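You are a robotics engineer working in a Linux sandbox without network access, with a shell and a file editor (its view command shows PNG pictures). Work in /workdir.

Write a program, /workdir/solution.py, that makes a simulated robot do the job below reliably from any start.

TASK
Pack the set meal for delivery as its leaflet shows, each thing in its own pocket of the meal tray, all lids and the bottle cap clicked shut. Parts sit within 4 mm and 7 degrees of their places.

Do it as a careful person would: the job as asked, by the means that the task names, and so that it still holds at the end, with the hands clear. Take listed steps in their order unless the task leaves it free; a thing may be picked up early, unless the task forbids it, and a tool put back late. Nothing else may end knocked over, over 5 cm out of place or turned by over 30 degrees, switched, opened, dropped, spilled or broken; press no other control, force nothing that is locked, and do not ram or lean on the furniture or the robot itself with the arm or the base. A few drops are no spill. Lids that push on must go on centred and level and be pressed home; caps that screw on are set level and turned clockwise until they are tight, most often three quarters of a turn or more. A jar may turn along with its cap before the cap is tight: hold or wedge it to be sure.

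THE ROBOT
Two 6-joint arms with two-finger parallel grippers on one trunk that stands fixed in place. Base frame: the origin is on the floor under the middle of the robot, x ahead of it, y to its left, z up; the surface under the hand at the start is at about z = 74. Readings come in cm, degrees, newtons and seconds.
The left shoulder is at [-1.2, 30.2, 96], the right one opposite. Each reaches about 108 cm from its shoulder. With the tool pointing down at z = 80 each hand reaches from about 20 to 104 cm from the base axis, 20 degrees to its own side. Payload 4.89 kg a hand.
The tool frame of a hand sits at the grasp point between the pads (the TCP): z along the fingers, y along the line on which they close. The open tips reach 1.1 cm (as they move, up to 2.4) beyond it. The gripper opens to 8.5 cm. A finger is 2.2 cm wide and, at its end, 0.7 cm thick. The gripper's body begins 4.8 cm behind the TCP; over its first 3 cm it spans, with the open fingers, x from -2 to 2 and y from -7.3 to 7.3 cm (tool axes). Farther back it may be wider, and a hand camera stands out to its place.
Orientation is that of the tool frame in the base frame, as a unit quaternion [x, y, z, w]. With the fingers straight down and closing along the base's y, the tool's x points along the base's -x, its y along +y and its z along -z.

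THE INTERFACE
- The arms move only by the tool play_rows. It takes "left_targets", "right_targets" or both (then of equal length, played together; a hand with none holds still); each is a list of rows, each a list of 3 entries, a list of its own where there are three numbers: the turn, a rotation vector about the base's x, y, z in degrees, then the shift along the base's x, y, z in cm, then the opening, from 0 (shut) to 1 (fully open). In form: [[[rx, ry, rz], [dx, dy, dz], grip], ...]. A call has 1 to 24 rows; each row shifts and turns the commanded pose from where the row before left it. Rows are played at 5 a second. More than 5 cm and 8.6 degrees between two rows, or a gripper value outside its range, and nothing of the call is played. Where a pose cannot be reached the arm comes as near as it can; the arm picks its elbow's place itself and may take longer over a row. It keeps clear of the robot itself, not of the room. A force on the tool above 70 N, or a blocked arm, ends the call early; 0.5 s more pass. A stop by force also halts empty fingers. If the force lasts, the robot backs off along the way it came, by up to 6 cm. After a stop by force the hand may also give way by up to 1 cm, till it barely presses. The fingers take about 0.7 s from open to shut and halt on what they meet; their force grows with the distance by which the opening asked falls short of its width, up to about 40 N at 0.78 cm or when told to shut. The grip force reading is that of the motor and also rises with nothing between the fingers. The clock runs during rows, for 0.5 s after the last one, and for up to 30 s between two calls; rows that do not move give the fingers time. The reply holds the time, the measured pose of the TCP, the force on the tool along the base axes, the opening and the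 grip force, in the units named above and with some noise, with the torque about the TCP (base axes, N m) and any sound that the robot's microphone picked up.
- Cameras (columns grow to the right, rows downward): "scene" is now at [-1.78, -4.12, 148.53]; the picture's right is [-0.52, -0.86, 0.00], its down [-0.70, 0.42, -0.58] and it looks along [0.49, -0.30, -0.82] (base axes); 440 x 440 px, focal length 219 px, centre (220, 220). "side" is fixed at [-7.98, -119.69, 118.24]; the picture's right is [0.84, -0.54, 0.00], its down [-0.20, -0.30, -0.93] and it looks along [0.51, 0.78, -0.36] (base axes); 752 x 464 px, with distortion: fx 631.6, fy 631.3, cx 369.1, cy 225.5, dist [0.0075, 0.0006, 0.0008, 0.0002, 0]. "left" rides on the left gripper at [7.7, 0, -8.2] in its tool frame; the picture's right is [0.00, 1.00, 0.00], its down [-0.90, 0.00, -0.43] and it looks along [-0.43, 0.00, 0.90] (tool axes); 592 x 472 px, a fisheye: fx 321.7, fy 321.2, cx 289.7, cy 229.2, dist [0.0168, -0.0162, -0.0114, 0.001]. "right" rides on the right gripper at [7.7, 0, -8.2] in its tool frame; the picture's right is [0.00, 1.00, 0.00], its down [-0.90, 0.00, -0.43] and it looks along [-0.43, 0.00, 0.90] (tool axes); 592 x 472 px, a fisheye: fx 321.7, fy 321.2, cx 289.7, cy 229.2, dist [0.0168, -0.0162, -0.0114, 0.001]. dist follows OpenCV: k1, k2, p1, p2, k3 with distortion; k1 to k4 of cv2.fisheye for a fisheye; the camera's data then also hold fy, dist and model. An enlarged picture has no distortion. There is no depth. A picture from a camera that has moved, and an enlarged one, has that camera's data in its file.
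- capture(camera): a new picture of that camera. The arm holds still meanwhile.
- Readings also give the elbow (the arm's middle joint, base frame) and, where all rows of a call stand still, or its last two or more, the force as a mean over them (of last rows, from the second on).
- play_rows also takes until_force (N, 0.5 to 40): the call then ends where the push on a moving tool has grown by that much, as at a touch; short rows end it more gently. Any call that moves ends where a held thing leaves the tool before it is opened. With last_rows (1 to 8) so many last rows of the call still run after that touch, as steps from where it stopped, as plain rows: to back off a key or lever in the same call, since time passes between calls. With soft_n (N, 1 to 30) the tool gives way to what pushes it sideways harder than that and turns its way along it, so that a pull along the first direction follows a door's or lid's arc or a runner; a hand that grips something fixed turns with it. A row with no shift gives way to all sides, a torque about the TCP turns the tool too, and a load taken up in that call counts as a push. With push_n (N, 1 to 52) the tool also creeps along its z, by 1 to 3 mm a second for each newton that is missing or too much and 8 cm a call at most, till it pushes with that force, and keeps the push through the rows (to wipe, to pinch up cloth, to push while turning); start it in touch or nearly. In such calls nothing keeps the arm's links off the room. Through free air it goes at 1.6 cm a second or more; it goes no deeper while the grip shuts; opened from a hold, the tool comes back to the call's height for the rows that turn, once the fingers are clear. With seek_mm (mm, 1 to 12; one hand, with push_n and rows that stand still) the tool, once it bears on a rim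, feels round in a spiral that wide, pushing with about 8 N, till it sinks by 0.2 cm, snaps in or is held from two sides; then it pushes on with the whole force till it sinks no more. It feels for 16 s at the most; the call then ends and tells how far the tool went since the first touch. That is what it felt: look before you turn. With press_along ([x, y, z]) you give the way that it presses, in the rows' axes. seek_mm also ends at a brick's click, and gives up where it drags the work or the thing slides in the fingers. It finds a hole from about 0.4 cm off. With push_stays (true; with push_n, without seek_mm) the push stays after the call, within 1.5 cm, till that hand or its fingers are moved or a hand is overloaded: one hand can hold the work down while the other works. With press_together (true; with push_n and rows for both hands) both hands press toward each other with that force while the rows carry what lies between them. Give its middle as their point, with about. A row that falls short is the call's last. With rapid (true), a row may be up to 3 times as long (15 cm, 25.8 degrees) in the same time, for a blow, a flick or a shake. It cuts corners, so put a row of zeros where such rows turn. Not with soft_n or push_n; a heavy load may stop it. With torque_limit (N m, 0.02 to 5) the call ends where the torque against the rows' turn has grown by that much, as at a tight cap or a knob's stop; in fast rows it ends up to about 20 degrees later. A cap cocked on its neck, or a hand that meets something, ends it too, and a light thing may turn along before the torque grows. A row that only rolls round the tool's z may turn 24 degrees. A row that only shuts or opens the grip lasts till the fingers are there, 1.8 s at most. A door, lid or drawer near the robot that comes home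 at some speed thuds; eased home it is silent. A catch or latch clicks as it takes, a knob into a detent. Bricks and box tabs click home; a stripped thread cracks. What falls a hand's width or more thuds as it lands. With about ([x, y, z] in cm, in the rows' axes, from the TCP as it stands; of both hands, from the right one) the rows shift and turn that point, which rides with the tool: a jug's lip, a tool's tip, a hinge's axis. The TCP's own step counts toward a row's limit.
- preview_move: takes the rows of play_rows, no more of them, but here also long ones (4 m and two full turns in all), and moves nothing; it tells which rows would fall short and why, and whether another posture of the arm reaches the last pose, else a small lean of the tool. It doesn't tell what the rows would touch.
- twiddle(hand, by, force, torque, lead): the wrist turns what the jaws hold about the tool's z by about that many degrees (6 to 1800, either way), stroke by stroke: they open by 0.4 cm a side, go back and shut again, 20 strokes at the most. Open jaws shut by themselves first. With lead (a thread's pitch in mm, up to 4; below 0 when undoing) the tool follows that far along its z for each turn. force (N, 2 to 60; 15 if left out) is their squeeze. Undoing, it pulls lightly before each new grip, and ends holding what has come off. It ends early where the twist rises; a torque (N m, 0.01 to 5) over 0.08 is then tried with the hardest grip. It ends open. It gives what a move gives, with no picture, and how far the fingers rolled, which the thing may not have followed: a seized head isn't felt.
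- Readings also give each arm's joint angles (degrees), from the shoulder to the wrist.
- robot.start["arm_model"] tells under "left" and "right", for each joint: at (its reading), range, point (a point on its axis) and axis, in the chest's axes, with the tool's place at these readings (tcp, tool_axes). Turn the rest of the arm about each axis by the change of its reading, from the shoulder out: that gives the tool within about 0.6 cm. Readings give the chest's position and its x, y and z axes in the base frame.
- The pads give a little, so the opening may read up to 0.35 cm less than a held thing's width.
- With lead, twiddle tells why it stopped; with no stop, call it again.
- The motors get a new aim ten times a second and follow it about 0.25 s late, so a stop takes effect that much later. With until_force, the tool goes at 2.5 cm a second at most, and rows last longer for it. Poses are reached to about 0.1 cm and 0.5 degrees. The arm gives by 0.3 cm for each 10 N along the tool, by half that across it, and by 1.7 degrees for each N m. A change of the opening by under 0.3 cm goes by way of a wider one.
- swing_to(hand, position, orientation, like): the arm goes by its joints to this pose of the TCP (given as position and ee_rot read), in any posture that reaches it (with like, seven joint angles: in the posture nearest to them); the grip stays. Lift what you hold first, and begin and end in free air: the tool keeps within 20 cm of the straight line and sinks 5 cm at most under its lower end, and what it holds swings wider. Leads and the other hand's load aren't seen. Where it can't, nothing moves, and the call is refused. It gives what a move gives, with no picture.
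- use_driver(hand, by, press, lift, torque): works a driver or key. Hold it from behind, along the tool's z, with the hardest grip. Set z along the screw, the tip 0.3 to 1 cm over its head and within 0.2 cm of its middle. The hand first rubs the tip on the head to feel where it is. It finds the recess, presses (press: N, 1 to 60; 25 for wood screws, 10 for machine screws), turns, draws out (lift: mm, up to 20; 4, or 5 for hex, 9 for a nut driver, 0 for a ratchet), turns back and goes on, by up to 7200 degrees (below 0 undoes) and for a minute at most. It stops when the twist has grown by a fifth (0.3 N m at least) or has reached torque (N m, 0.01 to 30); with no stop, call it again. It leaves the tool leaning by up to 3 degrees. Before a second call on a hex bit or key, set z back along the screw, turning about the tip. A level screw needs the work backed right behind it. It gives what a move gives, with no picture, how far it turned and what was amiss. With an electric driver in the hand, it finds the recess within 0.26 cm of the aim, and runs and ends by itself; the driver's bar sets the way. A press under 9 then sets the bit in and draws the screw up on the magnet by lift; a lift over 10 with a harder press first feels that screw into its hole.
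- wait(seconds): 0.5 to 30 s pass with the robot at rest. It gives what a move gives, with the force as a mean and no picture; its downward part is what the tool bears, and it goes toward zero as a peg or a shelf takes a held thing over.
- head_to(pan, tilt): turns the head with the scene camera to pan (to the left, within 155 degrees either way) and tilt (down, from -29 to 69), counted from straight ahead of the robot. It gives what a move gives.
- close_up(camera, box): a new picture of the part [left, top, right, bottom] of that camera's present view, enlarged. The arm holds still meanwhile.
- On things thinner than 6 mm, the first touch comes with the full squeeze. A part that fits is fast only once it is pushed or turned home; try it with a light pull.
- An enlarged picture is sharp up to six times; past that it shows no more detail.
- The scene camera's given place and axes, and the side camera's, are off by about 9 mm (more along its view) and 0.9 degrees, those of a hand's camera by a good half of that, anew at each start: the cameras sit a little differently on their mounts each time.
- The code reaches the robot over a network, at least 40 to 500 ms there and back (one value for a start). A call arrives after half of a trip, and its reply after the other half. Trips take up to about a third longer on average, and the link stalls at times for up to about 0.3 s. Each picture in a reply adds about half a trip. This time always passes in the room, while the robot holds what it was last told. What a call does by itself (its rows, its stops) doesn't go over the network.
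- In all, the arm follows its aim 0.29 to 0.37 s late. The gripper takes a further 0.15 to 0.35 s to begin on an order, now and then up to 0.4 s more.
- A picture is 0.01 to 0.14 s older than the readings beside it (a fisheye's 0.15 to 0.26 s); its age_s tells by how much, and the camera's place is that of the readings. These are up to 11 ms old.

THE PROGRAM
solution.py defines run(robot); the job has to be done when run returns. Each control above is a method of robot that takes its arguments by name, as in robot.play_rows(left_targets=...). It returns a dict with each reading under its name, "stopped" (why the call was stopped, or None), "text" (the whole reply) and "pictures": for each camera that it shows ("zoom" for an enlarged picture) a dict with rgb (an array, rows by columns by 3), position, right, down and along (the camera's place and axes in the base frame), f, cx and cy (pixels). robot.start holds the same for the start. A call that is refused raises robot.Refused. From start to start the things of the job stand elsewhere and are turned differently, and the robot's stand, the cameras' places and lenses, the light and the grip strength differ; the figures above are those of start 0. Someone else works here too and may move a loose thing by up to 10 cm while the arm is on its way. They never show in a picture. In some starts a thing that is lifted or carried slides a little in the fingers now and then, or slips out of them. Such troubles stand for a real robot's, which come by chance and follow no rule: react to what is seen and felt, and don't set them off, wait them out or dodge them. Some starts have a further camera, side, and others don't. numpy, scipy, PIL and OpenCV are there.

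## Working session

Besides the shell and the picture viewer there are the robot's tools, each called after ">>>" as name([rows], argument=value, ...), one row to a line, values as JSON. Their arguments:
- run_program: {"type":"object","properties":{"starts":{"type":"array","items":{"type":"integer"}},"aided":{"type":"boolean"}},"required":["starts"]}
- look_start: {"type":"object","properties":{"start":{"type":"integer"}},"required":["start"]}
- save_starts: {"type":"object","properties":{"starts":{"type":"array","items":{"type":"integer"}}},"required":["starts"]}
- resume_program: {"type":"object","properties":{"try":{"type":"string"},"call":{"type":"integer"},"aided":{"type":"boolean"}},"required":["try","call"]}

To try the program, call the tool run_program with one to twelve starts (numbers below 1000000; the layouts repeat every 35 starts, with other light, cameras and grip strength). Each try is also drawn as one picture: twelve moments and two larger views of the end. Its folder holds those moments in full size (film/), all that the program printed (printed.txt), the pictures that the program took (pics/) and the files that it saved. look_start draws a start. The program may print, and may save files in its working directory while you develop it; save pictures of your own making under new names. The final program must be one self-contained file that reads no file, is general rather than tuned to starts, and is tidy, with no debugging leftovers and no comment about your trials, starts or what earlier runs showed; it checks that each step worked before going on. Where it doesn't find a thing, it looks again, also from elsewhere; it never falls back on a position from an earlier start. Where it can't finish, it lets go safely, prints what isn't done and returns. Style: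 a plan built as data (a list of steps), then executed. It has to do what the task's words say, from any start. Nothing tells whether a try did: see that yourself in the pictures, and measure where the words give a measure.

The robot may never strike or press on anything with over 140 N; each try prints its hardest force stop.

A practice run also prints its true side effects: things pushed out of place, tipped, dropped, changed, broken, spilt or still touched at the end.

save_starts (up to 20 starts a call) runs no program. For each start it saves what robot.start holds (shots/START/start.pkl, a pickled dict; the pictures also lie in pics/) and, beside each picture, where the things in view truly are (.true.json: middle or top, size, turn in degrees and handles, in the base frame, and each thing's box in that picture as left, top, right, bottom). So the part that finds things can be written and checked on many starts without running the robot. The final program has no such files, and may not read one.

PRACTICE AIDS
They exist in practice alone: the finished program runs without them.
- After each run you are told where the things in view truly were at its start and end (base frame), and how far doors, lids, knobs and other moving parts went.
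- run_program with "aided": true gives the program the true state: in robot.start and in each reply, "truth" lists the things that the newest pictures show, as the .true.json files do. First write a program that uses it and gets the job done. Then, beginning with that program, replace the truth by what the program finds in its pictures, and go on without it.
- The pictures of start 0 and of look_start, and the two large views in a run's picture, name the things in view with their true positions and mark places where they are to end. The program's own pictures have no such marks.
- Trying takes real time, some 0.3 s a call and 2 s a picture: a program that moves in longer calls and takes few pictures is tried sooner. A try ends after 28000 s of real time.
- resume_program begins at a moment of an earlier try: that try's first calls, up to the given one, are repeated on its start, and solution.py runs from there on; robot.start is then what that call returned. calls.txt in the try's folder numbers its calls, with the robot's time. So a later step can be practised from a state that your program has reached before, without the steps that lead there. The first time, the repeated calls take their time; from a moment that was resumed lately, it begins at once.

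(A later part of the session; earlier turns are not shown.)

```bash
cd /workdir && cat src/h_work.py
```

```text
# ---------------------------------------------------------------- the job

LEAST_FIT = 0.22
# Offsets along and across a seat, for one try after another.
NUDGES = ((0, 0), (0, 0), (0, 0.07), (0, -0.07), (0.1, 0), (-0.1, 0), (0, 0))


class Missing(Trouble):
    """A thing is not where it was."""

    def __init__(self, thing):
        super().__init__(f"the {thing.kind.name} was not where it had been")
        self.thing = thing


def coverage(view, pose, points):
    """How well the camera that took this view would see the points with its hand in another pose."""
    move = view.tool @ pose.inverse()
    points = move.carry(points)
    way = view.place - points
    return view.sample(points[None])[1][0] * np.clip((way @ move.axes[:, 2] / length(way) - 0.6) / 0.25, 0, 1)


def between_pads(tool, thing):
    """The thing's pose in the tool frame once the pads have centred and squared it."""
    across = tool.axes[:2, 1]
    squared = replace(thing, xy=thing.xy - across * ((thing.xy - tool.place[:2]) @ across),
                      yaw=thing.yaw + wrap(tool.yaw - thing.yaw, 90))
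    return tool.inverse() @ squared.pose


class Packer:
    def __init__(self, robot):
        self.link = Link(robot)
        self.arms = [Arm(self.link, hand) for hand in HANDS]
        self.room, self.out = None, list(self.arms)

    # ---- moving

    def park(self, arm):
        side = 20 if arm.hand == "left" else -20
        arm.opening = FULL_OPENING if arm.pose.place[2] > HIGH - 1 else arm.opening
        arm.follow(route(self.room, arm, Pose.of(lift3(arm.base[:2] + 34 * heading(side), HIGH), 0)))
        self.out.remove(arm)

    def travel(self, arm, goal):
        for other in [other for other in self.out if other is not arm]:
            self.park(other)
        self.out = [arm]
        arm.follow(route(self.room, arm, goal), rest=2)

    # ---- looking

    def find_tray(self):
        views = [arm.first_view for arm in self.arms] + [View(self.link.robot.start, "scene")]
        tray, score = max((spot_tray(view, np.array([60.0, 0.0]), 60, TABLE + TRAY_TOP) for view in views), key=lambda s: s[1])
        note('tray', tray.xy, tray.yaw, score)  #dbg
        self.room = Room(tray)

    def calibrate(self, arm):
        """Views of the tray from all round give its pose, and show how the camera really sits on the hand."""
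        room, views = self.room, []
        outward = bearing(room.tray.xy - arm.base[:2])
        for turn, rise, lean, back in ((0, 30, 0, 6), (-70, 14, 0, 2), (-120, 26, 0, 2), (120, 26, 12, 2), (70, 14, -10, 2)):
            place = lift3(room.tray.xy - back * heading(outward + turn), TABLE + rise)
            self.travel(arm, arm.within_reach(Pose.of(place, outward + turn, lean)))
            views.append(arm.look())
            if len(views) == 1:
                room.tray = spot_tray(views[0], room.tray.xy, 8, room.tray.top)[0]
        room.tray, arm.mount, share, _ = fit_tray(views, room.tray, mount=arm.mount, spans=(1.2, 0.8, 0.5, 0.25, 0.15, 0.15))
        note('calibrated', arm.hand, room.tray.xy, room.tray.yaw, arm.mount, share)  #dbg
        arm.calibrated = share > 0.5
        return views

    def look_over(self, cells, had, most):
        """Takes the views that add most to what has been seen of these points."""
        room, options, chosen = self.room, [], []
        arms = [arm for arm in self.arms if arm.calibrated]
        for xy in room.grid.xy[::8, ::8].reshape(-1, 2):
            for arm in arms:
                outward = bearing(xy - arm.base[:2])
                beyond = room.depth[room.grid.index(np.array([xy, xy + 12 * heading(outward)]))]
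                nearest = min(length(xy - other.base[:2]) for other in arms)
                if beyond[0] < -12 or beyond[1] < -4 or length(cells[:, :2] - xy).min() > 25 or length(xy - arm.base[:2]) > nearest + 15:
                    continue
                for turn, lean in ((0, 0), (80, 0), (-80, 0), (155, 25), (-155, 25)):
                    pose = Pose.of(lift3(xy, HIGH), outward + turn, lean)
                    if arm.reaches(pose):
                        options.append((arm, pose, coverage(arm.first_view, pose, cells)))
        while options and len(chosen) < most:
            arm, pose, cover = max(options, key=lambda option: option[2] @ 0.35 ** had)
            if cover @ 0.35 ** had < min(4.0, 0.05 * len(cells)):
                break
            had = had + cover
            chosen.append((arm, pose))
            options = [option for option in options if length(option[1].place - pose.place) > 10]
        views = []
        for arm in sorted(arms, key=lambda arm: arm not in self.out):
            poses = [pose for owner, pose in chosen if owner is arm]
            while poses:
                pose = poses.pop(int(np.argmin([len(arm.arc(arm.pose, pose)) for pose in poses])))
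                self.travel(arm, pose)
                if arm.opening < FULL_OPENING:
                    arm.set_opening(FULL_OPENING)
                views.append(arm.look())
        return views

    def lacking(self):
        """The kinds, each as often as it is lacking, that are neither packed nor known to stand somewhere."""
        kinds = [KINDS[step.kind] for step in PLAN if step not in self.room.done]
        for thing in self.room.loose:
            kinds.remove(thing.kind)
        return kinds

    def spot(self, views, centre, radius):
        room, grid = self.room, Grid(centre, radius + 10, 0.25)
        allowed = (room.tray.gap(grid.xy) > 0.5) & (length(grid.xy - centre) < radius) & (room.depth[room.grid.index(grid.xy)] > -8)
        candidates = spot_things(views, set(self.lacking()), grid, TABLE, allowed)
        room.loose += choose_apart(candidates, self.lacking(), room.loose)
        note('spotted', [(t.kind.name, t.xy.round(1).tolist(), round(t.score, 2)) for t in room.loose], 'lacking', [k.name for k in self.lacking()])  #dbg

    def cells(self, centre, radius):
        room = self.room
        wanted = (room.depth > -3) & (length(room.grid.xy - centre) < radius) & (room.tray.gap(room.grid.xy) > 0)
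        return lift3(room.grid.xy[::3, ::3][wanted[::3, ::3]], TABLE + 2)

    def survey(self):
        self.find_tray()
        room, views = self.room, []
        for arm in self.arms:
            self.park(arm)
        arms = sorted(self.arms, key=lambda arm: length(room.tray.xy - arm.base[:2]))
        for arm in arms:
            if arm is arms[0] or length(room.tray.xy - arm.base[:2]) < 88:
                views += self.calibrate(arm)
        room.trace_table(views)
        cells = self.cells(room.tray.xy, WORK_RADIUS - 6)
        views += self.look_over(cells, sum(coverage(view, view.tool, cells) for view in views), 18)
        for arm in arms:
            own = [view for view in views if view.camera == arm.hand]
            if own:
                arm.cast = colour_cast(own)
                for view in own:
                    view.rebalance(arm.cast)
        room.trace_table(views)
        self.spot(views, room.tray.xy, WORK_RADIUS)
        room.trace_table(views)
        room.carve(views, [arm.base for arm in arms])
        dump_room(self)  #dbg

    def search(self, centre, radius):
        cells = self.cells(centre, radius)
        self.spot(self.look_over(cells, np.zeros(len(cells)), 4 if radius < 20 else 18), centre, radius)

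    def track_tray(self, arm, view, focus):
        """Measures the tray anew; says whether it was about where it had been, and looks for it if not."""
        room = self.room
        for thing in room.packed + room.loose:
            view.hide(thing.kind, thing.pose, 0.05)
        tray, _, share, count = fit_tray([view], room.tray, focus)
        note('  tray', tray.xy - room.tray.xy, round(tray.yaw - room.tray.yaw, 2), round(share, 2), count)  #dbg
        if share > 0.4 and count > 25:
            room.tray = tray
            return True
        for turn in (0, 70, -70):
            yaw = bearing(room.tray.xy - arm.base[:2]) + turn
            self.travel(arm, arm.within_reach(Pose.of(lift3(room.tray.xy + 2 * heading(yaw), HIGH), yaw)))
            view = arm.look()
            rough, score = spot_tray(view, room.tray.xy, 14, room.tray.top)
            tray, _, share, count = fit_tray([view], rough, spans=(1.2, 0.8, 0.5, 0.25, 0.15))
            note('!! tray sought', tray.xy - room.tray.xy, round(tray.yaw - room.tray.yaw, 2), score, round(share, 2), count)  #dbg
            if share > 0.25 and count > 80:
                room.tray = tray
                return False
        raise Trouble("the tray was not found again")

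    # ---- handling

    def pick(self, grasp):
        """Measures the thing from close by, grips it and lifts it."""
        arm, thing = grasp.arm, grasp.thing
        arm.opening = grasp.opening
        self.travel(arm, (thing.pose @ grasp.pose).raised(grasp.rise))
        seen = fit_standing(arm.look(), thing, 1.0, 8.0)
        tag('pick', thing, seen)  #dbg
        if seen.score < LEAST_FIT:
            raise Missing(thing)
        thing.xy, thing.yaw = seen.xy, seen.yaw
        goal = thing.pose @ grasp.pose
        arm.settle(goal.at_height(arm.pose.place[2]), 0.15)
        if not arm.lower(goal.place[2] + 0.05, 6.0, 0.5):
            arm.settle(goal, 0.15)
            arm.set_opening(0.0)
            note('  gripped', arm.width, grasp.span, arm.force, (goal.inverse() @ arm.pose).place)  #dbg
            if abs(arm.width - grasp.span) < 0.45:
                arm.load = Load(thing.kind, between_pads(arm.pose, thing), arm.width)
                self.room.loose.remove(thing)
                arm.follow([arm.pose.raised(2.0)], 1.0, 0)
                return
            arm.set_opening(grasp.opening)
        arm.follow([goal.raised(grasp.rise)])
        raise Missing(thing)

    def lookout(self, arm, goal):
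        """A pose over the goal from which the camera sees the seat, past the load or through it."""
        kind = arm.load.kind
        wide = kind.width or kind.length
        for rise in np.arange(1.5 if kind.see_through else 3.0, 12, 1.5):
            if kind.see_through:
                shifts = [(0.0, 0.0)]
            elif kind.width:
                shifts = [(0.0, side * (1.3 * wide + 0.6)) for side in (1, -1)]
            else:
                shifts = [(max(wide + 0.3 - rise * np.tan(np.radians(36 - goal.lean)), 0.0), 0.0)]
            poses = [goal.shifted(lift3(turn2(goal.yaw) @ shift, kind.sink + rise)) for shift in shifts]
            for pose in sorted(poses, key=lambda pose: length(pose.place[:2] - self.room.tray.xy)):
                if arm.reaches(pose) and self.room.clearance(arm, Pose.stack([pose]), arm.width, arm.load)[0] > 0.8:
                    return pose
        return arm.within_reach(goal.raised(kind.sink + 5.0))

    def aim(self, arm, step, nudge):
        """Measures the load and its seat in one picture; returns the tool's pose that seats it, or None to look anew."""
        room, load = self.room, arm.load
        seat = room.seat(step)
        stand, cost = best_release(room, arm, load, seat)
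        if cost == np.inf:
            raise Trouble(f"the {step.kind} cannot be put in place as it is held")
        self.travel(arm, self.lookout(arm, stand @ load.pose.inverse()))
        view, expected = arm.look(), arm.pose @ load.pose
        pose, score = fit_held(view, load.kind, expected)
        if score < LEAST_FIT:
            raise Trouble(f"the {step.kind} does not sit properly in the fingers")
        load.pose = arm.pose.inverse() @ pose
        view.hide(load.kind, pose, 0.1)
        below = step.onto and fit_standing(view, room.seat(Step(step.onto)), 0.6, 3.0)
        if step.onto: tag('below', room.seat(Step(step.onto)), below)  #dbg
        slid = length(pose.carry(load.kind.corners()) - expected.carry(load.kind.corners())).max() > 0.8
        if not self.track_tray(arm, view, seat.xy) or slid:
            return None
        target = below if below and below.score > LEAST_FIT else room.seat(step)
        target = replace(seat, xy=target.xy + turn2(target.yaw) @ nudge,
                         yaw=target.yaw + bearing(stand.axes[:2, 0]) - seat.yaw)
        return target.pose @ load.pose.inverse()

    def insert(self, arm, step, goal):
        """Lowers the load into its seat and presses a lid till it clicks; says whether it went home, else backs off."""
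        kind, floor, clicks = arm.load.kind, goal.place[2], self.link.clicks

        def short():
            return arm.pose.place[2] - floor

        def home():
            return self.link.clicks > clicks if step.onto else short() < 0.25

        hover = goal.raised(kind.sink + 0.3)
        arm.follow([goal.at_height(arm.pose.place[2]), hover], 2.0, 0)
        arm.settle(hover, 0.05)
        felt('hover', arm, goal)  #dbg
        arm.lower(floor - 0.5, min(12.0, 65 / kind.length), 0.25)
        felt('lowered', arm, goal)  #dbg
        if short() > kind.sink - 0.3 and kind.length < 7:
            arm.play([STILL] * 2, push_n=15.0, seek_mm=3.0, press_along=[0, 0, -1])
            felt('sought', arm, goal)  #dbg
        if short() < kind.sink - 0.3:
            for force in (20.0, 32.0) if step.onto else (10.0,):
                if not home():
                    arm.lower(floor - 0.3 - 0.03 * force, force, 0.2)
                    felt('pressed', arm, goal)  #dbg
            if home() or abs(short()) < 0.2:
                return True
        arm.follow([arm.pose.at_height(floor + kind.sink + 1.0)], 1.0, 0)
        return False

    def release(self, arm, opening):
        rise, arm.load = look_rise(arm.load.kind), None
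        arm.set_opening(opening)
        arm.follow([arm.within_reach(arm.pose.raised(rise))], 1.5, 2)

    def place(self, arm, step):
        for nudge in NUDGES:
            goal = self.aim(arm, step, nudge)
            if goal and self.insert(arm, step, goal):
                break
        else:
            raise Trouble(f"the {step.kind} would not go home")
        self.release(arm, arm.load.span + 2 * RELEASE_GAP)
        seat = self.room.seat(step)
        seen = fit_standing(arm.look(), seat, 0.8, 6.0)
        tag('placed', seat, seen)  #dbg
        if seen.score < LEAST_FIT:
            raise Missing(seat)
        self.room.done.append(step)

    def set_down(self, arm, stops):
        """Leaves the load on the table, at the first of these places."""
        load, stop = arm.load, next(stops, None)
        if not stop:
            raise Trouble(f"there is no free place for the {load.kind.name}")
        goal = best_release(self.room, arm, load, stop)[0] @ load.pose.inverse()
        note('  set down at', stop.xy, stop.yaw)  #dbg
        self.travel(arm, goal.raised(2.5))
        arm.lower(goal.place[2] - 1.0, 4.0, 0.25)
        self.room.loose.append(stop)
        self.release(arm, min(load.span + 1.4, FULL_OPENING))

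    def attempt(self, step):
        """Packs the step's thing or, if no single grasp will do for that, moves it to a better place."""
        room, seat = self.room, self.room.seat(step)
        things = [thing for thing in room.loose if thing.kind is seat.kind]
        direct = [grasp for grasp in (best_grasp(room, self.arms, thing, seat) for thing in things) if grasp]
        grasps = direct or [grasp for grasp in (best_grasp(room, self.arms, thing) for thing in things) if grasp]
        if not grasps:
            raise Trouble(f"the {step.kind} is out of reach" if things else f"the {step.kind} is not in sight")
        grasp = min(grasps, key=lambda grasp: grasp.cost + 0.3 * (grasp.arm not in self.out))
        arm = grasp.arm
        note('==', step, 'RELAY' * (not direct), arm.hand, 'lean %.0f' % grasp.pose.lean, 'turn %.0f' % grasp.pose.yaw, grasp.pose.place, 'cost %.2f' % grasp.cost, 't', self.link.reading['time_s'])  #dbg
        self.pick(grasp)
        stops = stopovers(room, arm, arm.load, grasp.thing.xy, seat)
        try:
            if direct:
                self.place(arm, step)
            else:
                self.set_down(arm, (stop for stop in stops if best_grasp(room, self.arms, stop, seat)))
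        finally:
            if arm.load:
                self.set_down(arm, stopovers(room, arm, arm.load, grasp.thing.xy, seat))

    def carry_out(self, step):
        room = self.room
        for _ in range(6):
            try:
                if all(thing.kind.name != step.kind for thing in room.loose):
                    self.search(room.tray.xy, WORK_RADIUS)
                self.attempt(step)
            except Missing as trouble:
                note('!!', trouble)  #dbg
                room.loose = [thing for thing in room.loose if thing is not trouble.thing]
                self.search(trouble.thing.xy, 14.0)
            except Slipped as trouble:
                note('!!', trouble, self.out[0].pose.place)  #dbg
                self.search(self.out[0].pose.place[:2], 14.0)
            except Trouble as trouble:
                note('!!', trouble)  #dbg
            if step in room.done:
                return
        raise Trouble(f"{step} failed")


def run(robot):
    packer = Packer(robot)
    packer.survey()
    for step in PLAN:
        packer.carry_out(step)
    for arm in list(packer.out):
        packer.park(arm)
```

```bash
cd /workdir && cat src/c_view.py
```

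```text
# ---------------------------------------------------------------- pictures

TABLE_TINT = np.float32([-0.22, 0.125])  # the blue table's chroma under white light


class View:
    """A picture with its camera. `mount` corrects the stated camera pose: a shift and a turn in its own axes."""

    def __init__(self, reply, camera, tool=None, opening=FULL_OPENING, mount=np.zeros(6), cast=np.zeros(2)):
        self.picture = picture = reply["pictures"][camera]
        self.camera, self.tool, self.opening = camera, tool, opening
        self.rgb = np.asarray(picture["rgb"], np.float32)
        self.focal = np.array([picture["f"], picture.get("fy", picture["f"])])
        self.middle = np.array([picture["cx"], picture["cy"]]) - 0.5
        self.fisheye = picture["dist"] if picture.get("model") == "fisheye" else None
        u, _, v = np.linalg.svd(np.stack([picture["right"], picture["down"], picture["along"]], 1))
        self.stated_axes = u @ v
        self.remount(mount)
        self.usable = self.find_usable()
        self.rebalance(cast)

    def remount(self, mount):
        self.place = np.asarray(self.picture["position"], float) + self.stated_axes @ mount[:3]
        self.axes = self.stated_axes @ Rotation.from_rotvec(mount[3:], degrees=True).as_matrix()

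    def stretch(self, angle):
        k, s = self.fisheye, angle * angle
        return 1 + s * (k[0] + s * (k[1] + s * (k[2] + s * k[3])))

    def project(self, points):
        q = (points - self.place) @ self.axes
        if self.fisheye is None:
            scale = 1 / np.maximum(q[..., 2], 1e-3)
        else:
            radius = np.hypot(q[..., 0], q[..., 1]) + 1e-9
            angle = np.minimum(np.arctan2(radius, q[..., 2]), 1.3)
            scale = angle * self.stretch(angle) / radius
        return q[..., :2] * scale[..., None] * self.focal + self.middle

    def rays(self, pixels):
        """Unit rays through pixels, in the camera's own axes."""
        q = (pixels - self.middle) / self.focal
        if self.fisheye is None:
            return lift3(q, 1.0) / length(lift3(q, 1.0))[..., None]
        radius = length(q) + 1e-9
        angle = radius
        for _ in range(8):
            angle = radius / self.stretch(angle)
        return lift3(q * (np.sin(angle) / radius)[..., None], np.cos(angle))

    def land(self, rays, z):
        """Where rays meet the level plane at height z."""
        way = rays @ self.axes.T
        return self.place[:2] + way[:, :2] * ((z - self.place[2]) / way[:, 2])[:, None]

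    def find_usable(self):
        """The pixels that show the room, not the lens's rim or the hand's own gripper."""
        rows, cols = self.rgb.shape[:2]
        usable = np.zeros((rows, cols), np.uint8)
        usable[2:-2, 2:-2] = 1
        if self.fisheye is not None:
            v, u = np.mgrid[:rows, :cols]
            usable[np.hypot(u - self.middle[0], v - self.middle[1]) > 0.97 * self.focal[0]] = 0
        if self.tool is not None:
            for low, high in gripper_boxes(self.opening)[1:]:
                usable[self.silhouette(self.tool.carry(box_points(low - 0.05, high + 0.05, 1.0)))] = 0
        return usable

    def rebalance(self, cast):
        """Takes the camera's colour cast out, and notes how light the table is."""
        gains = np.exp([-cast[0], 0, -cast[1]]).astype(np.float32)
        self.rgb = (np.asarray(self.picture["rgb"], np.float32) + 12) * gains - 12
        rgb = self.rgb[::4, ::4][self.usable[::4, ::4] > 0]
        red, blue = chroma(rgb).T
        bare = (blue - red > 0.14) & (red < -0.05) & (blue > 0) & (rgb[:, 1] > 50)
        self.table_light = float(np.median(rgb[bare, 1])) if bare.sum() > 100 else 160.0

    def sample(self, points, image=None):
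        """What the picture (or an image made from it) shows at a 2-d array of points, and where it shows them."""
        return self.read(self.project(points).astype(np.float32), self.rgb if image is None else image)

    def read(self, pixels, image):
        values = cv2.remap(image, pixels, None, cv2.INTER_LINEAR, borderMode=cv2.BORDER_REPLICATE)
        return values, cv2.remap(self.usable, pixels, None, cv2.INTER_NEAREST) > 0

    def plane(self, grid, z):
        """The pixels of a level grid's cells, and how steeply each is seen (0 to 1)."""
        points = lift3(grid.coarse, z)
        way = self.place - points
        steep = np.clip((way[..., 2] / length(way) - 0.5) / 0.35, 0, 1)
        return grid.refine(self.project(points)), grid.refine(steep)

    def silhouette(self, points):
        mask = np.zeros(self.rgb.shape[:2], np.uint8)
        pixels = np.round(np.clip(self.project(points), -3000, 3000)).astype(np.int32)
        return cv2.fillConvexPoly(mask, cv2.convexHull(pixels), 1) > 0

    def hide(self, kind, pose, margin):
        """Leaves out the pixels that a thing covers; of a lid that can be seen through, only its skirt."""
        covered = self.silhouette(pose.carry(kind.corners(margin)))
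        if kind.see_through:
            window = outline(kind.length - 0.7, kind.width and kind.width - 0.7)[0]
            covered &= ~np.logical_and(*(self.silhouette(pose.carry(lift3(window, z))) for z in (0.0, kind.height)))
        self.usable[covered] = 0


def chroma(rgb):
    """Red over green and blue over green, as logarithms: nearly the same in light and in shade."""
    logs = np.log(np.maximum(rgb, 0) + 12.0)
    return np.stack([logs[..., 0] - logs[..., 1], logs[..., 2] - logs[..., 1]], -1)


def colour_cast(views):
    """The commonest chroma among a camera's nearly grey pixels: that of paper and walls."""
    rgb = np.vstack([cv2.blur(view.rgb, (3, 3))[::2, ::2][view.usable[::2, ::2] > 0] for view in views])
    tone = chroma(rgb[(rgb.min(1) > 120) & (rgb.max(1) < 248)])
    not_table = np.exp(10 * np.minimum(tone[:, 0] - tone[:, 1], 0.05))
    counts, *edges = np.histogram2d(*tone.T, bins=np.arange(-0.105, 0.11, 0.01), weights=not_table)
    at = np.unravel_index(ndimage.gaussian_filter(counts, 0.7).argmax(), counts.shape)
    return np.array([edge[i] + 0.005 for edge, i in zip(edges, at)])


def redness(rgb):
    return np.clip((chroma(rgb)[..., 0] - 0.12) / 0.3, 0, 1) * (chroma(rgb)[..., 1] > -0.35) * (rgb[..., 0] > 35)


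def correlate(image, kernel):
    return cv2.filter2D(image.astype(np.float32), -1, kernel.astype(np.float32), borderType=cv2.BORDER_CONSTANT)


def tamed(misfit):
    """Misfits whose squares grow only slowly beyond 1, so that stray edges count little."""
    return np.sign(misfit) * np.sqrt(np.log1p(misfit ** 2))


def peak_along(strength):
    """For each row, where it is strongest (to a fraction of a sample) and how strong; 0 if that is at an end."""
    rows, best = np.arange(len(strength)), strength.argmax(1)
    inner = np.clip(best, 1, strength.shape[1] - 2)
    before, top, after = (strength[rows, inner + k] for k in (-1, 0, 1))
    shift = np.clip(0.5 * (before - after) / np.minimum(before - 2 * top + after, -1e-6), -0.5, 0.5)
    return inner + shift, np.where(best == inner, top, 0.0)


# ---------------------------------------------------------------- the tray

@dataclass
class Tray:
    xy: np.ndarray
    yaw: float
    top: float

    def to_base(self, local):
        return local @ turn2(self.yaw).T + self.xy

    def to_local(self, xy):
        return (xy - self.xy) @ turn2(self.yaw)

    def gap(self, xy):
        return outside(self.to_local(xy), *TRAY_SIZE)

    def hull(self, margin=0.0):
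        rim = self.to_base(outline(*np.add(TRAY_SIZE, 2 * margin), step=3.0)[0])
        return np.vstack([lift3(rim, self.top), lift3(rim, TABLE)])

    def pocket(self, name):
        pocket = POCKETS[name]
        return self.to_base(np.array([pocket.x, pocket.y])), self.yaw + pocket.turn


def tray_pattern(cell):
    """Kernels that weigh the tray's red face against its pockets and surroundings, for each turn."""
    patch = Grid(np.zeros(2), 22, cell).xy
    kernels = {}
    for yaw in range(-180, 180, 4):
        local = patch @ turn2(yaw)
        edge = outside(local, *TRAY_SIZE)
        face = edge < 0
        for p in POCKETS.values():
            face &= outside((local - (p.x, p.y)) @ turn2(p.turn), p.length, p.width) > 0
        rest = ~face & (edge < 2)
        kernels[yaw] = face / face.sum() - rest / rest.sum()
    return kernels


TRAY_CELL = 0.7
TRAY_PATTERN = tray_pattern(TRAY_CELL)


def spot_tray(view, centre, half, top):
    """The tray's rough pose from the pattern of its red face, and how well that pattern matches (0 to 1)."""
    grid = Grid(centre, half + 22, TRAY_CELL)
    rgb, seen = view.sample(lift3(grid.xy, top))
    evidence = (redness(rgb) - 0.35) * seen
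    best = (None, -np.inf)
    for yaw, kernel in TRAY_PATTERN.items():
        score = correlate(evidence, kernel)
        at = np.unravel_index(score.argmax(), score.shape)
        if score[at] > best[1]:
            best = (Tray(grid.xy[at].copy(), float(yaw), top), float(score[at]))
    return best


def tray_contour():
    """Points on the rims of the tray and of its pockets, with normals that point onto the red face."""
    points, normals = outline(*TRAY_SIZE, TRAY_CORNER + 0.3, 0.5)
    parts = [(points, -normals)]
    for p in POCKETS.values():
        points, normals = outline(p.length, p.width, 0.5, 0.4)
        parts.append((points @ turn2(p.turn).T + (p.x, p.y), normals @ turn2(p.turn).T))
    return *(np.vstack(part) for part in zip(*parts)), np.arange(sum(len(part[0]) for part in parts)) >= len(parts[0][0])


TRAY_POINTS, TRAY_NORMALS, ON_POCKET = tray_contour()


def tray_edges(view, tray, span):
    """Finds the tray's edges near their expected places: contour indices, rays, and how many were looked for."""
    steps = np.linspace(-span - 0.15, span + 0.15, int((span + 0.15) / 0.02) + 1)
    away = (TRAY_NORMALS * (tray.to_local(view.place[:2]) - TRAY_POINTS)).sum(1) > 0
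    index = np.flatnonzero(ON_POCKET | away)
    lines = lift3(tray.to_base(TRAY_POINTS[index, None] + TRAY_NORMALS[index, None] * steps[:, None]), tray.top)
    rgb, seen = view.sample(lines)
    seen = seen[:, steps > -0.1].all(1)
    rise = ndimage.gaussian_filter1d(rgb[..., 0] - 0.5 * rgb[..., 1], 1.5, axis=1, order=1) / 0.04
    at, strength = peak_along(rise)
    rows = np.arange(len(index))
    face = rgb[rows, np.minimum(at.astype(int) + 6, len(steps) - 1)]
    good = seen & (strength > 25) & (redness(face) > 0.3)
    points = lines[:, 0] + (lines[:, 1] - lines[:, 0]) * at[:, None]
    return index[good], view.rays(view.project(points[good])), int(seen.sum())


def tray_misfit(view, tray, index, rays):
    return ((tray.to_local(view.land(rays, tray.top)) - TRAY_POINTS[index]) * TRAY_NORMALS[index]).sum(1)


def fit_tray(views, tray, focus=None, mount=None, spans=(0.5, 0.25, 0.15)):
    """Refines the tray's pose, best near the point in focus, and the camera's mount if one is given.

    Returns the tray, the mount, the share of its edges in view that agree, and their number.
    """
    weight = 1 / np.hypot(1, length(tray.to_base(TRAY_POINTS) - focus) / 7) if focus is not None else np.ones(len(TRAY_POINTS))
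    first = np.r_[tray.xy, tray.yaw, [] if mount is None else mount]
    centre = np.r_[first[:3], np.zeros(len(first) - 3)]

    def unpack(x):
        for view in views if mount is not None else ():
            view.remount(x[3:])
        return Tray(x[:2].copy(), float(x[2]), tray.top)

    def misfits(x, edges):
        guess = unpack(x)
        return np.concatenate([tray_misfit(v, guess, index, rays) for v, (index, rays, _) in zip(views, edges)])

    x = first
    for span in spans:
        edges = [tray_edges(view, unpack(x), span) for view in views]
        weights = weight[np.concatenate([index for index, _, _ in edges])]
        x = least_squares(lambda x: np.r_[weights * tamed(misfits(x, edges) / (0.2 * span)), x - centre], x, max_nfev=30).x
    agree = int((np.abs(misfits(x, edges)) < 0.1).sum())
    return unpack(x), x[3:], agree / max(sum(e[2] for e in edges), 1), agree
```

```bash
cd /workdir && cat src/d_find.py; cat sh.py t_far.py lg.sh t_show.py
```

```text
# ---------------------------------------------------------------- the things

LEAST_MATCH = 0.3
SLID_GAIN = 1.15  # a thing counts as slid in the fingers where that fits its picture so much better


@dataclass(eq=False)
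class Thing:
    kind: Kind
    xy: np.ndarray
    yaw: float
    foot: float
    score: float = 1.0

    @property
    def pose(self):
        return Pose(lift3(self.xy, self.foot), turn3("z", self.yaw))

    @property
    def top(self):
        return self.foot + self.kind.height

    def hull(self, margin=0.0):
        return self.pose.carry(self.kind.corners(margin))

    def gap(self, xy):
        """Distance of points from its footprint."""
        return outside((xy - self.xy) @ turn2(self.yaw), self.kind.length, self.kind.width)


def colour_features(rgb, table_light):
    tone = chroma(rgb)
    light = np.log((rgb[..., 0] + rgb[..., 1] + rgb[..., 2] + 36) / (3 * table_light + 28))
    return np.concatenate([tone, light[..., None], (tone @ TABLE_TINT / (TABLE_TINT @ TABLE_TINT))[..., None]], -1)


def within(value, limits, softness):
    return np.clip(np.minimum(value - limits[0], limits[1] - value) / softness + 0.5, 0, 1)


def colour_match(features, colour):
    match = (within(length(features[..., :2]), colour.saturation, 0.07)
             * within(features[..., 2], colour.light, 0.12) * within(features[..., 3], colour.tint, 0.25))
    if colour.hue:
        middle = np.mean(colour.hue)
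        match = match * within(middle + wrap(bearing(features[..., :2]) - middle), colour.hue, 10.0)
    return match


def bare_table(view, tint=0.33):
    """The pixels that show nothing but the table: of its tint, and without outlines."""
    rgb = cv2.GaussianBlur(view.rgb, (0, 0), 1.0)
    clipped = view.picture["rgb"][..., 2] > 245
    rgb[..., 2] = np.where(clipped, np.maximum(rgb[..., 2], 1.7 * rgb[..., 1] - 0.7 * rgb[..., 0]), rgb[..., 2])
    features = colour_features(rgb, view.table_light)
    astray = length(features[..., :2] - features[..., 3:] * TABLE_TINT)
    slope = np.hypot(*np.gradient(features[..., 2]))
    return (features[..., 3] > tint) & (astray < 0.08) & (features[..., 2] > -1.0) & (slope < 0.022) & (view.usable > 0)


def bare_share(views, grid, tint):
    """For each cell, the share of the views of it that show bare table there."""
    votes = count = 0
    for view in views:
        bare, seen = view.read(view.plane(grid, TABLE)[0], bare_table(view, tint).astype(np.float32))
        votes, count = votes + bare * seen, count + seen
    return votes / np.maximum(count, 1)


class Layer:
    """What several views agree on in one level plane: colours, and edges with their (doubled) direction."""

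    def __init__(self, views, grid, z):
        colours, edges = np.zeros((grid.size, grid.size, 4), np.float32), np.zeros((grid.size, grid.size, 2), np.float32)
        weight = np.zeros((grid.size, grid.size), np.float32)
        for view in views:
            pixels, steep = view.plane(grid, z)
            rgb, seen = view.read(pixels, view.rgb)
            trust = cv2.erode(seen.astype(np.float32), np.ones((5, 5))) * steep ** 2
            if not trust.any():
                continue
            left, top, wide, high = cv2.boundingRect((trust > 0).astype(np.uint8))
            part = np.s_[top:top + high, left:left + wide]
            rgb, trust = cv2.GaussianBlur(rgb[part], (0, 0), 0.7), trust[part]
            dx, dy = (cv2.Sobel(rgb, -1, *order, scale=1 / 8) for order in ((1, 0), (0, 1)))
            xx, yy, xy = (np.einsum("ijk,ijk->ij", a, b) for a, b in ((dx, dx), (dy, dy), (dx, dy)))
            colours[part] += colour_features(rgb, view.table_light) * trust[..., None]
            edges[part] += np.stack([xx - yy, 2 * xy], -1) * (trust / (xx + yy + 80.0))[..., None]
            weight[part] += trust
        self.grid, self.seen = grid, weight > 1e-3
        self.colours, self.edges = (total / np.maximum(weight, 1e-4)[..., None] for total in (colours, edges))

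    def match(self, face, yaws):
        """For each turn, a map of how well this face fits at each cell (0 to 1)."""
        cell = self.grid.cell
        patch = Grid(np.zeros(2), np.hypot(face.length, face.width) / 2 + 1.6, cell).xy
        coloured = colour_match(self.colours, face.colour) * self.seen
        narrow = face.width or face.length
        for yaw in yaws:
            edge = outside(patch @ turn2(yaw), face.length, face.width)
            slope = np.stack(np.gradient(edge)[::-1], -1)
            line = np.exp(-(edge / (0.8 * cell)) ** 2)
            double = heading(2 * bearing(slope)) * (line / line.sum())[..., None]
            core, halo = edge < -0.15 * narrow, (edge > min(0.5, 0.2 * narrow)) & (edge < min(1.5, 0.6 * narrow))
            crisp = sum(correlate(self.edges[..., k], double[..., k]) for k in (0, 1))
            blob = correlate(coloured, core / core.sum() - face.apart * halo / halo.sum())
            yield np.maximum(crisp, 0) ** face.crisp * np.maximum(blob, 0) ** (1 - face.crisp)


def spot_things(views, kinds, grid, foot, allowed=True):
    """The likeliest places of things of these kinds that stand at height `foot`, best first."""
    layers = {z: Layer(views, grid, foot + z) for z in {face.z for kind in kinds for face in kind.faces}}
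    bare = np.minimum(4 * bare_share(views, grid, 0.4), 1)
    found = []
    for kind in kinds:
        yaws = np.arange(0, 180, min(8.0, 60 / kind.length) if kind.width else 180)
        best, turns = np.zeros((2, grid.size, grid.size))
        for yaw, *scores in zip(yaws, *(layers[face.z].match(face, yaws) for face in kind.faces)):
            score = np.prod(scores, 0) ** (1 / len(scores)) * allowed
            turns[score > best] = yaw
            best = np.maximum(best, score)
        for _ in range(kind.count + 7):
            at = np.unravel_index(best.argmax(), best.shape)
            thing = Thing(kind, grid.xy[at].copy(), float(turns[at]), foot, float(best[at]))
            gap = thing.gap(grid.xy)
            best[gap < 1.0] = 0
            if foot == TABLE:
                thing.score *= min(0.3 + 1.4 * bare[(gap > 1.0) & (gap < 2.5)].mean(), 1)
            found.append(thing)
    return sorted(found, key=lambda thing: -thing.score)


def choose_apart(candidates, wanted, standing):
    """The best candidates that make up the wanted kinds without overlapping each other or what is known to stand."""
    chosen, wanted = [], list(wanted)
    for thing in candidates:
        clear = all(other.gap(thing.hull(-0.3)[:, :2]).min() > 0 and thing.gap(other.xy) > 0 for other in standing + chosen)
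        if thing.kind in wanted and thing.score > LEAST_MATCH and clear:
            wanted.remove(thing.kind)
            chosen.append(thing)
    return chosen


def visible_edges(view, kind, pose):
    """The pixels of a thing's rings, their outward normals in the picture, the ring points and their shading."""
    eye = pose.inverse().carry(view.place)
    parts = []
    for ring in kind.rings:
        points, normals = outline(ring.length, ring.width, ring.corner + 0.1, 0.15)
        if ring.bulge:
            fan = heading(np.arange(3, 360, 6))
            points, normals = np.vstack([points, np.sign(fan) * (ring.length / 2, ring.width / 2)]), np.vstack([normals, fan])
        points, normals = lift3(points, ring.z), lift3(normals, 0.0)
        facing = (normals * (eye - points)).sum(1) / length(eye - points)
        keep = {"all": facing < 2, "far": facing < 0.05 * ring.bulge, "near": facing > 0.12}[ring.side]
        outward = np.cross(np.cross((0, 0, 1), normals), eye - points)
        points = points + ring.bulge * outward / length(outward)[:, None]
        parts.append((points[keep], normals[keep], np.full(keep.sum(), ring.inside)))
    points, normals, shading = (np.concatenate(part) for part in zip(*parts))
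    pixels = view.project(pose.carry(points))
    along = view.project(pose.carry(points + 0.01 * np.cross((0, 0, 1), normals))) - pixels
    across = along[:, ::-1] * (1, -1) / length(along)[:, None]
    across *= np.sign(((view.project(pose.carry(points + 0.01 * normals)) - pixels) * across).sum(1))[:, None]
    seen = view.read(pixels[None].astype(np.float32), view.rgb)[1][0]
    return pixels[seen], across[seen], points[seen], shading[seen]


def edge_strength(view, pixels, across, shading, steps):
    """How clear an edge of the right shading is (0 to 1), at these pixel steps along each normal."""
    lines = pixels[:, None] + across[:, None] * steps[:, None]
    along = across[:, None, ::-1] * (1, -1)
    rgb = sum(view.read((lines + k * along).astype(np.float32), view.rgb)[0] for k in (-1.5, 0, 1.5)) / 3
    slope = ndimage.gaussian_filter1d(np.sqrt(rgb + 10), 1.6, axis=1, order=1) / (steps[1] - steps[0])
    outward = slope.sum(-1) / 3 ** 0.5
    strength = np.choose(shading[:, None], [length(slope), -outward, outward]).clip(0)
    return strength / (strength + 0.55)


def moved(pose, twist, pivot):
    """The pose shifted by twist[:3] and turned by twist[3:] about a point."""
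    turn = Rotation.from_rotvec(twist[3:], degrees=True).as_matrix()
    return Pose(turn @ (pose.place - pivot) + pivot + twist[:3], turn @ pose.axes)


def side_weights(across):
    """One row for each side of an outline that is in view: weights that average over its points."""
    side = np.round(bearing(across) / 90).astype(int) % 4 == np.arange(4)[:, None]
    side = side[side.sum(1) > 3]
    return side / side.sum(1, keepdims=True)


def fit_thing(view, kind, pose, freedoms, pivot=None, scopes=(1.0, 0.25)):
    """Lays a thing's rings onto the picture's edges. Each freedom is the largest twist it may have been moved by.

    Returns its pose and how well the rings then lie on clear edges on all sides (0 to 1).
    """
    freedoms, pivot = np.array(freedoms, float), pose.place if pivot is None else pivot
    amounts = np.zeros(len(freedoms))
    for scope in scopes + (0.0, 0.0):
        guess = moved(pose, amounts @ freedoms, pivot)
        pixels, across, points, shading = visible_edges(view, kind, guess)
        if len(pixels) < 13:
            return pose, 0.0
        effect = np.stack([((view.project(moved(guess, 0.01 * twist, pivot).carry(points)) - pixels) * across).sum(1)
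                           for twist in freedoms], 1) * 100
        reach, sides = np.abs(effect).max(0) * scope, side_weights(across)
        steps = np.arange(-np.ceil(reach.sum()) - 4.5, np.ceil(reach.sum()) + 4.6, 0.5)
        strength = edge_strength(view, pixels, across, shading, steps)
        if scope:
            axes = [np.linspace(-scope, scope, 2 * int(min(np.ceil(r / 1.2), 20)) + 1) for r in reach]
            trials = np.stack(np.meshgrid(*axes), -1).reshape(-1, len(axes))
            some = np.searchsorted(np.cumsum(sides.mean(0)), np.arange(0.005, 1, 0.01))
            at = np.round((trials @ effect[some].T - steps[0]) * 2).astype(int)
            fits = strength[some, at].mean(1) - 0.01 * ((amounts + trials) ** 2).sum(1)
            amounts = amounts + trials[fits.argmax()]
        else:
            at, clear = peak_along(strength[:, 5:-5])
            offsets = steps[5] + at / 2
            change = least_squares(lambda d: np.r_[clear * tamed((effect @ d - offsets) / 0.5), 0.5 * (amounts + d)],
                                   np.zeros(len(amounts))).x
            amounts = amounts + change
    shares = sides @ (clear * np.exp(-(effect @ change - offsets) ** 2))
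    return moved(pose, amounts @ freedoms, pivot), float(np.exp(np.log(shares + 0.01).mean()))


def fit_standing(view, thing, shift, turn):
    """The thing as this view shows it, if it stands within `shift` and `turn` of where it is believed to be."""
    kind = thing.kind
    if TABLE < thing.foot < TABLE + TRAY_TOP:
        kind = replace(kind, rings=[ring for ring in kind.rings if ring.z > kind.sink])
    step = min(shift, 1.0)
    freedoms = [(step, 0, 0, 0, 0, 0), (0, step, 0, 0, 0, 0)] + [(0, 0, 0, 0, 0, turn)] * bool(kind.width)
    starts = Grid(np.zeros(2), shift - step, 1.6).xy.reshape(-1, 2) @ turn2(thing.yaw).T
    pose, score = max((fit_thing(view, kind, thing.pose.shifted(lift3(start, 0.0)), freedoms) for start in starts),
                      key=lambda fit: fit[1])
    return replace(thing, xy=pose.place[:2], yaw=float(bearing(pose.axes[:2, 0])), score=score)


def fit_held(view, kind, pose):
    """The pose of a thing in the fingers, and its fit. It may have slid or tipped a little between the pads."""
    across, none = view.tool.axes[:, 1], np.zeros(3)
    pivot = view.tool.carry(np.array([0, 0, tip_reach(view.opening) - 0.6]))
    ahead, down = np.r_[np.cross(across, (0, 0, 1)), none], np.array([0, 0, -1.0, 0, 0, 0])
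    aside, tip = np.r_[across, none], np.r_[none, across]
    turn = [(0, 0, 0, 0, 0, 2.0)] * bool(kind.width)
    firm, score = fit_thing(view, kind, pose, [0.4 * ahead, 0.3 * aside] + turn)

    def likeliest(starts, freedoms):
        fits = [fit_thing(view, kind, start, freedoms, pivot, scopes=(1.0,)) for start in starts]
        return max(fits, key=lambda fit: fit[1] - 0.04 * length(fit[0].place - pose.place)
                   - 0.6 * length(fit[0].axes[:, 2] - pose.axes[:, 2]))[0]

    angles = range(-6, 7, 2) if kind.length > 7 else [0]
    twists = [drop * down + shift * ahead for drop in (-0.7, 0, 0.7, 1.4) for shift in (-0.8, 0, 0.8)]
    slid = likeliest([moved(pose, twist, pivot) for twist in twists + [angle * tip for angle in angles]],
                     [0.5 * ahead, 0.4 * down, 0.25 * aside])
    slid = likeliest([moved(slid, angle / 2 * tip, pivot) for angle in angles], [0.4 * ahead, 0.3 * down] + turn)
    slid, better = fit_thing(view, kind, slid, [0.5 * ahead, 0.3 * aside, 0.5 * down, 1.5 * tip] + turn, pivot, scopes=())
    tag_held(view, kind, pose, firm, score, slid, better)  #dbg
    return (slid, better) if better > SLID_GAIN * score + 0.02 else (firm, score)
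"""load shots of a run; helpers"""
import pickle, numpy as np, cv2, sys
from core import *
def load(run):
    return pickle.load(open(f'runs/{run}/shots.pkl','rb'))
def mk(s, mount=None, cast=None):
    pic=dict(s['pic']); pic['rgb']=cv2.imdecode(s['jpg'],1)
    return View({'pictures':{s['hand']:pic}}, s['hand'], Pose(s['place'],s['axes']), s['width'], s['mount'] if mount is None else mount, s['cast'] if cast is None else cast)
def thing(d): return Thing(KINDS[d['kind']], d['xy'], d['yaw'], d['foot'], d['score'])
def crop(v, pts, size=420, pad=14, draw=(), box=None):
    px=v.project(pts); lo=px.min(0)-pad; hi=px.max(0)+pad
    lo=np.maximum(lo,0); hi=np.minimum(hi,[591,471])
    if box is not None: lo,hi=np.array(box[:2],float),np.array(box[2:],float)
    if np.isscalar(size): size=(size,size)
    k=min(size[0]/(hi-lo)[0], size[1]/(hi-lo)[1]); c=(lo+hi)/2
    M=np.array([[k,0,size[0]/2-k*c[0]],[0,k,size[1]/2-k*c[1]]])
    im=cv2.warpAffine(np.ascontiguousarray(v.picture['rgb']),M,tuple(size),flags=cv2.INTER_CUBIC)
    for p,col in draw:
        for q in v.project(p)*k+M[:,2]:
            if np.all(np.abs(q)<5000): cv2.circle(im,tuple(np.round(q*16).astype(int)),14,col,-1,cv2.LINE_AA,4)
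    return im
def ringpts(kind,pose,step=0.4):
    return np.vstack([pose.carry(lift3(outline(r.length,r.width,r.corner,step)[0],r.z)) for r in kind.rings])
def sheet(ims,cols,path,labels=None):
    for i,im in enumerate(ims):
        if labels: cv2.putText(im,str(labels[i]),(4,14),0,0.45,(255,255,0),1)
    while len(ims)%cols: ims.append(np.zeros_like(ims[0]))
    cv2.imwrite(path,np.vstack([np.hstack(ims[i:i+cols]) for i in range(0,len(ims),cols)])[...,::-1])
from dev import *
class R: pass
def fake(s):
    r=R(); r.start=pickle.load(open(f'shots/{s%35}/start.pkl','rb')); l=Link(r); return {h:Arm(l,h) for h in HANDS}
if __name__=='__main__':
    from t_find import NM
    A=fake(0); a=A['right']; print(a.base,a.upper,a.fore,a.wrist_step,a.tool_length,a.offset)
    items=[]
    for s in range(20):
        for t in truth(s):
            if t['name'] in NM:
                k=KINDS[NM[t['name']]]; items.append((s,k,np.array(t['centre'][:2]),t['yaw']+(90 if k.name=='seaweed' else 0)))
    for s,d in sets():
        F=pickle.load(open(d+'/found.pkl','rb'))
        for x in [x for x in F if x.kind.name=='tub lid'][:2]: items.append((s,x.kind,x.xy,x.yaw))
    for s,k,xy,yaw in sorted(items,key=lambda i:i[0]):
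        r=min(length(xy-a.base[:2]) for a in A.values())
        if r<91: continue
        o=''
        for al in (0,15,30):
            best=None
            for lean in (0,10,20,30,35,40,45,50,55):
                room=-99
                for a in A.values():
                  for y0 in ((yaw,yaw+180) if k.width else range(0,360,15)):
                    for sg in (-1,1):
                      for off in ((0,k.length/2-1.5,1.5-k.length/2) if k.width else (0,)):
                        P=Pose.of([0,0,0],y0+sg*al,lean)
                        tip=lift3(xy+off*heading(y0),74+k.hold+1.1*np.sin(np.radians(lean)))
                        P.place=tip-tip_reach(k.width or k.length)*P.axes[:,2]
                        rm,roll=a.posture(P.place,P.axes)[:2]
                        if abs(roll)<172: room=max(room,rm)
                if room>0.3: best=lean;break
            o+=' a%d: %s (%.1f)'%(al,best,room)
        print(s,k.name,round(r),round(wrap(yaw-bearing(xy-[6,-42]),180)),o)
# usage: lg.sh run_folder  -> compact log
grep -v "stopped in row.*as much as was asked" runs/$1/log.txt | cut -c1-${2:-170}
import sys; from sh import *
d=load(sys.argv[1]); idx=[int(i) for i in sys.argv[2].split(',')]; cols=int(sys.argv[3]) if len(sys.argv)>3 else 2
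k=float(sys.argv[4]) if len(sys.argv)>4 else 1
ims=[cv2.resize(cv2.imdecode(d['shots'][i]['jpg'],1),None,fx=k,fy=k,interpolation=cv2.INTER_AREA) for i in idx]
sheet(ims,cols,'/tmp/a.png',idx)
for i in idx:
    s=d['shots'][i]; print(i,s['hand'],s['t'],s['place'],[ (t['name'],t['centre'],t['tilt'],t['yaw']) for t in s['truth'] or [] if len(sys.argv)>5 and sys.argv[5] in t['name']])
```

```bash
cd /workdir && ls runs runs/014_start9 runs/014_start9/film | head -70; sh lg.sh 014_start9 200 | tail -50
```

```text
runs:
003_start1
004_start1
005_start1
006_start1
007_start3
008_start10
008_start16
008_start3
009_start0
009_start17
010_start11
010_start13
010_start15
010_start19
010_start4
010_start45
010_start6
010_start9
011_start1
011_start13
012_start1
012_start13
013_start1
014_start1
014_start11
014_start16
014_start19
014_start4
014_start9

runs/014_start9:
calls.txt
film
film.png
log.txt
pics
printed.txt
shots.pkl
solution.py

runs/014_start9/film:
00_0s.png
01_41s.png
02_71s.png
03_112s.png
04_186s.png
05_234s.png
06_330s.png
07_408s.png
08_565s.png
09_783s.png
10_874s.png
11_981s.png
  lowered [-0.03  0.04 -0.  ] yaw 0.20 F [-0.2 -0.5  1.2] T [0.01, 0.1, -0.02] clicks 6
  placed #59 [66.37 -3.7 ] [0.03 0.06] 0.2 fit 0.44 
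== tub lid onto omelette  right lean 0 turn -180 [0.   0.   2.06] cost 1.09 t 519.5
  pick #60 [ 74.89 -40.23] [0.05 0.01] 0.51 fit 0.42 
  gripped 5.89 5.88 [ 0.02 -0.11  0.22] [-0.01 -0.1  -0.07]
  held #61 [ 0.14 -0.1   0.    0.    0.   -0.07] 0.44 slid [ 0.15 -0.11 -0.02 -0.    0.21 -0.08] 0.44 w 5.89 
  below #61 [78.   -4.19] [0.07 0.  ] 0.03 fit 0.41 | truth [0.1  0.09] 0.1 tilt 0 z 74.4
  tray [0.03 0.05] 0.27 0.98 210
  hover [-0.03  0.04  1.03] yaw -0.08 F [0.8 0.  0. ] T [0.02, 0.01, 0.0] clicks 6
     > 541.3 stopped in row 7 (right hand): touch ['heard: snap']
  lowered [ 0.06  0.03 -0.03] yaw -0.08 F [1.  0.  0.3] T [0.0, 0.06, 0.04] clicks 7
  placed #62 [78.05 -4.16] [ 0.1  -0.03] -0.35 fit 0.43 
== roll into its pocket  right lean 0 turn 0 [0.   0.   3.75] cost 0.84 t 545.0
  pick #63 [ 53.7  -23.84] [-0.14  0.4 ] -0.96 fit 0.56 | truth [ 0.1  -0.26] -0.1 tilt 0 z 74.0
  gripped 4.01 4.0 [-0.14  0.11 -0.09] [ 0.02 -0.01 -0.06]
  held #64 [-0.36 -0.07 -0.    0.    0.   -0.13] 0.44 slid [-0.35 -0.07  0.01  0.    0.42 -0.17] 0.45 w 4.01 
      truth held [0.25 0.   0.03] tilt 0
  tray [-0.01  0.02] 0.06 0.8 41
  hover [0.03 0.05 1.51] yaw 0.14 F [ 0.3  0.2 -1.4] T [-0.01, 0.0, -0.04] clicks 7
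  lowered [0.13 0.08 0.32] yaw 0.14 F [-0.7 -0.4 -1.1] T [0.01, 0.01, -0.01] clicks 7
  pressed [0.25 0.08 0.1 ] yaw 0.14 F [ 3.8 -1.6 -0.2] T [-0.02, 0.02, 0.0] clicks 7
  placed #65 [ 67.95 -10.48] [0.03 0.12] 0.0 fit 0.53 | truth [-0.25  0.08] -0.2 tilt 0 z 74.4
== yoghurt into its pocket  left lean -15 turn 0 [-0.29  0.    5.68] cost 2.32 t 574.5
  pick #66 [100.1   24.52] [0.01 0.  ] 0.0 fit 0.57 | truth [-0.1  -0.02]  tilt 0 z 74.0
  gripped 3.83 3.8 [-0.16  0.08  0.12] [ 0.04 -0.02  0.03]
     > 599.6 stopped in row 7 (left hand): the held thing left the tool []
!! the yoghurt slipped out of the fingers [91.45 18.24 88.04]
spotted [('cutlery', [89.3, -39.7], 0.93), ('cap', [54.1, -35.7], 0.89), ('seaweed', [57.3, -44.5], 0.59), ('soy', [55.3, 38.0], 0.57)] lacking ['yoghurt']
spotted [('cutlery', [89.3, -39.7], 0.93), ('cap', [54.1, -35.7], 0.89), ('seaweed', [57.3, -44.5], 0.59), ('soy', [55.3, 38.0], 0.57)] lacking ['yoghurt']
!! the yoghurt is not in sight
spotted [('cutlery', [89.3, -39.7], 0.93), ('cap', [54.1, -35.7], 0.89), ('seaweed', [57.3, -44.5], 0.59), ('soy', [55.3, 38.0], 0.57)] lacking ['yoghurt']
!! the yoghurt is not in sight
spotted [('cutlery', [89.3, -39.7], 0.93), ('cap', [54.1, -35.7], 0.89), ('seaweed', [57.3, -44.5], 0.59), ('soy', [55.3, 38.0], 0.57)] lacking ['yoghurt']
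!! the yoghurt is not in sight
spotted [('cutlery', [89.3, -39.7], 0.93), ('cap', [54.1, -35.7], 0.89), ('seaweed', [57.3, -44.5], 0.59), ('soy', [55.3, 38.0], 0.57)] lacking ['yoghurt']
!! the yoghurt is not in sight
spotted [('cutlery', [89.3, -39.7], 0.93), ('cap', [54.1, -35.7], 0.89), ('seaweed', [57.3, -44.5], 0.59), ('soy', [55.3, 38.0], 0.57)] lacking ['yoghurt']
!! the yoghurt is not in sight
Traceback (most recent call last):
  File "solution.py", line 1651, in run
    _run(robot)
    ~~~~^^^^^^^
  File "solution.py", line 1602, in run
    packer.carry_out(step)
    ~~~~~~~~~~~~~~~~^^^^^^
  File "solution.py", line 1595, in carry_out
    raise Trouble(f"{step} failed")
<run_path>.Trouble: yoghurt into its pocket failed

real 1804 s cpu 43 s, 145 pictures, 348 calls
```

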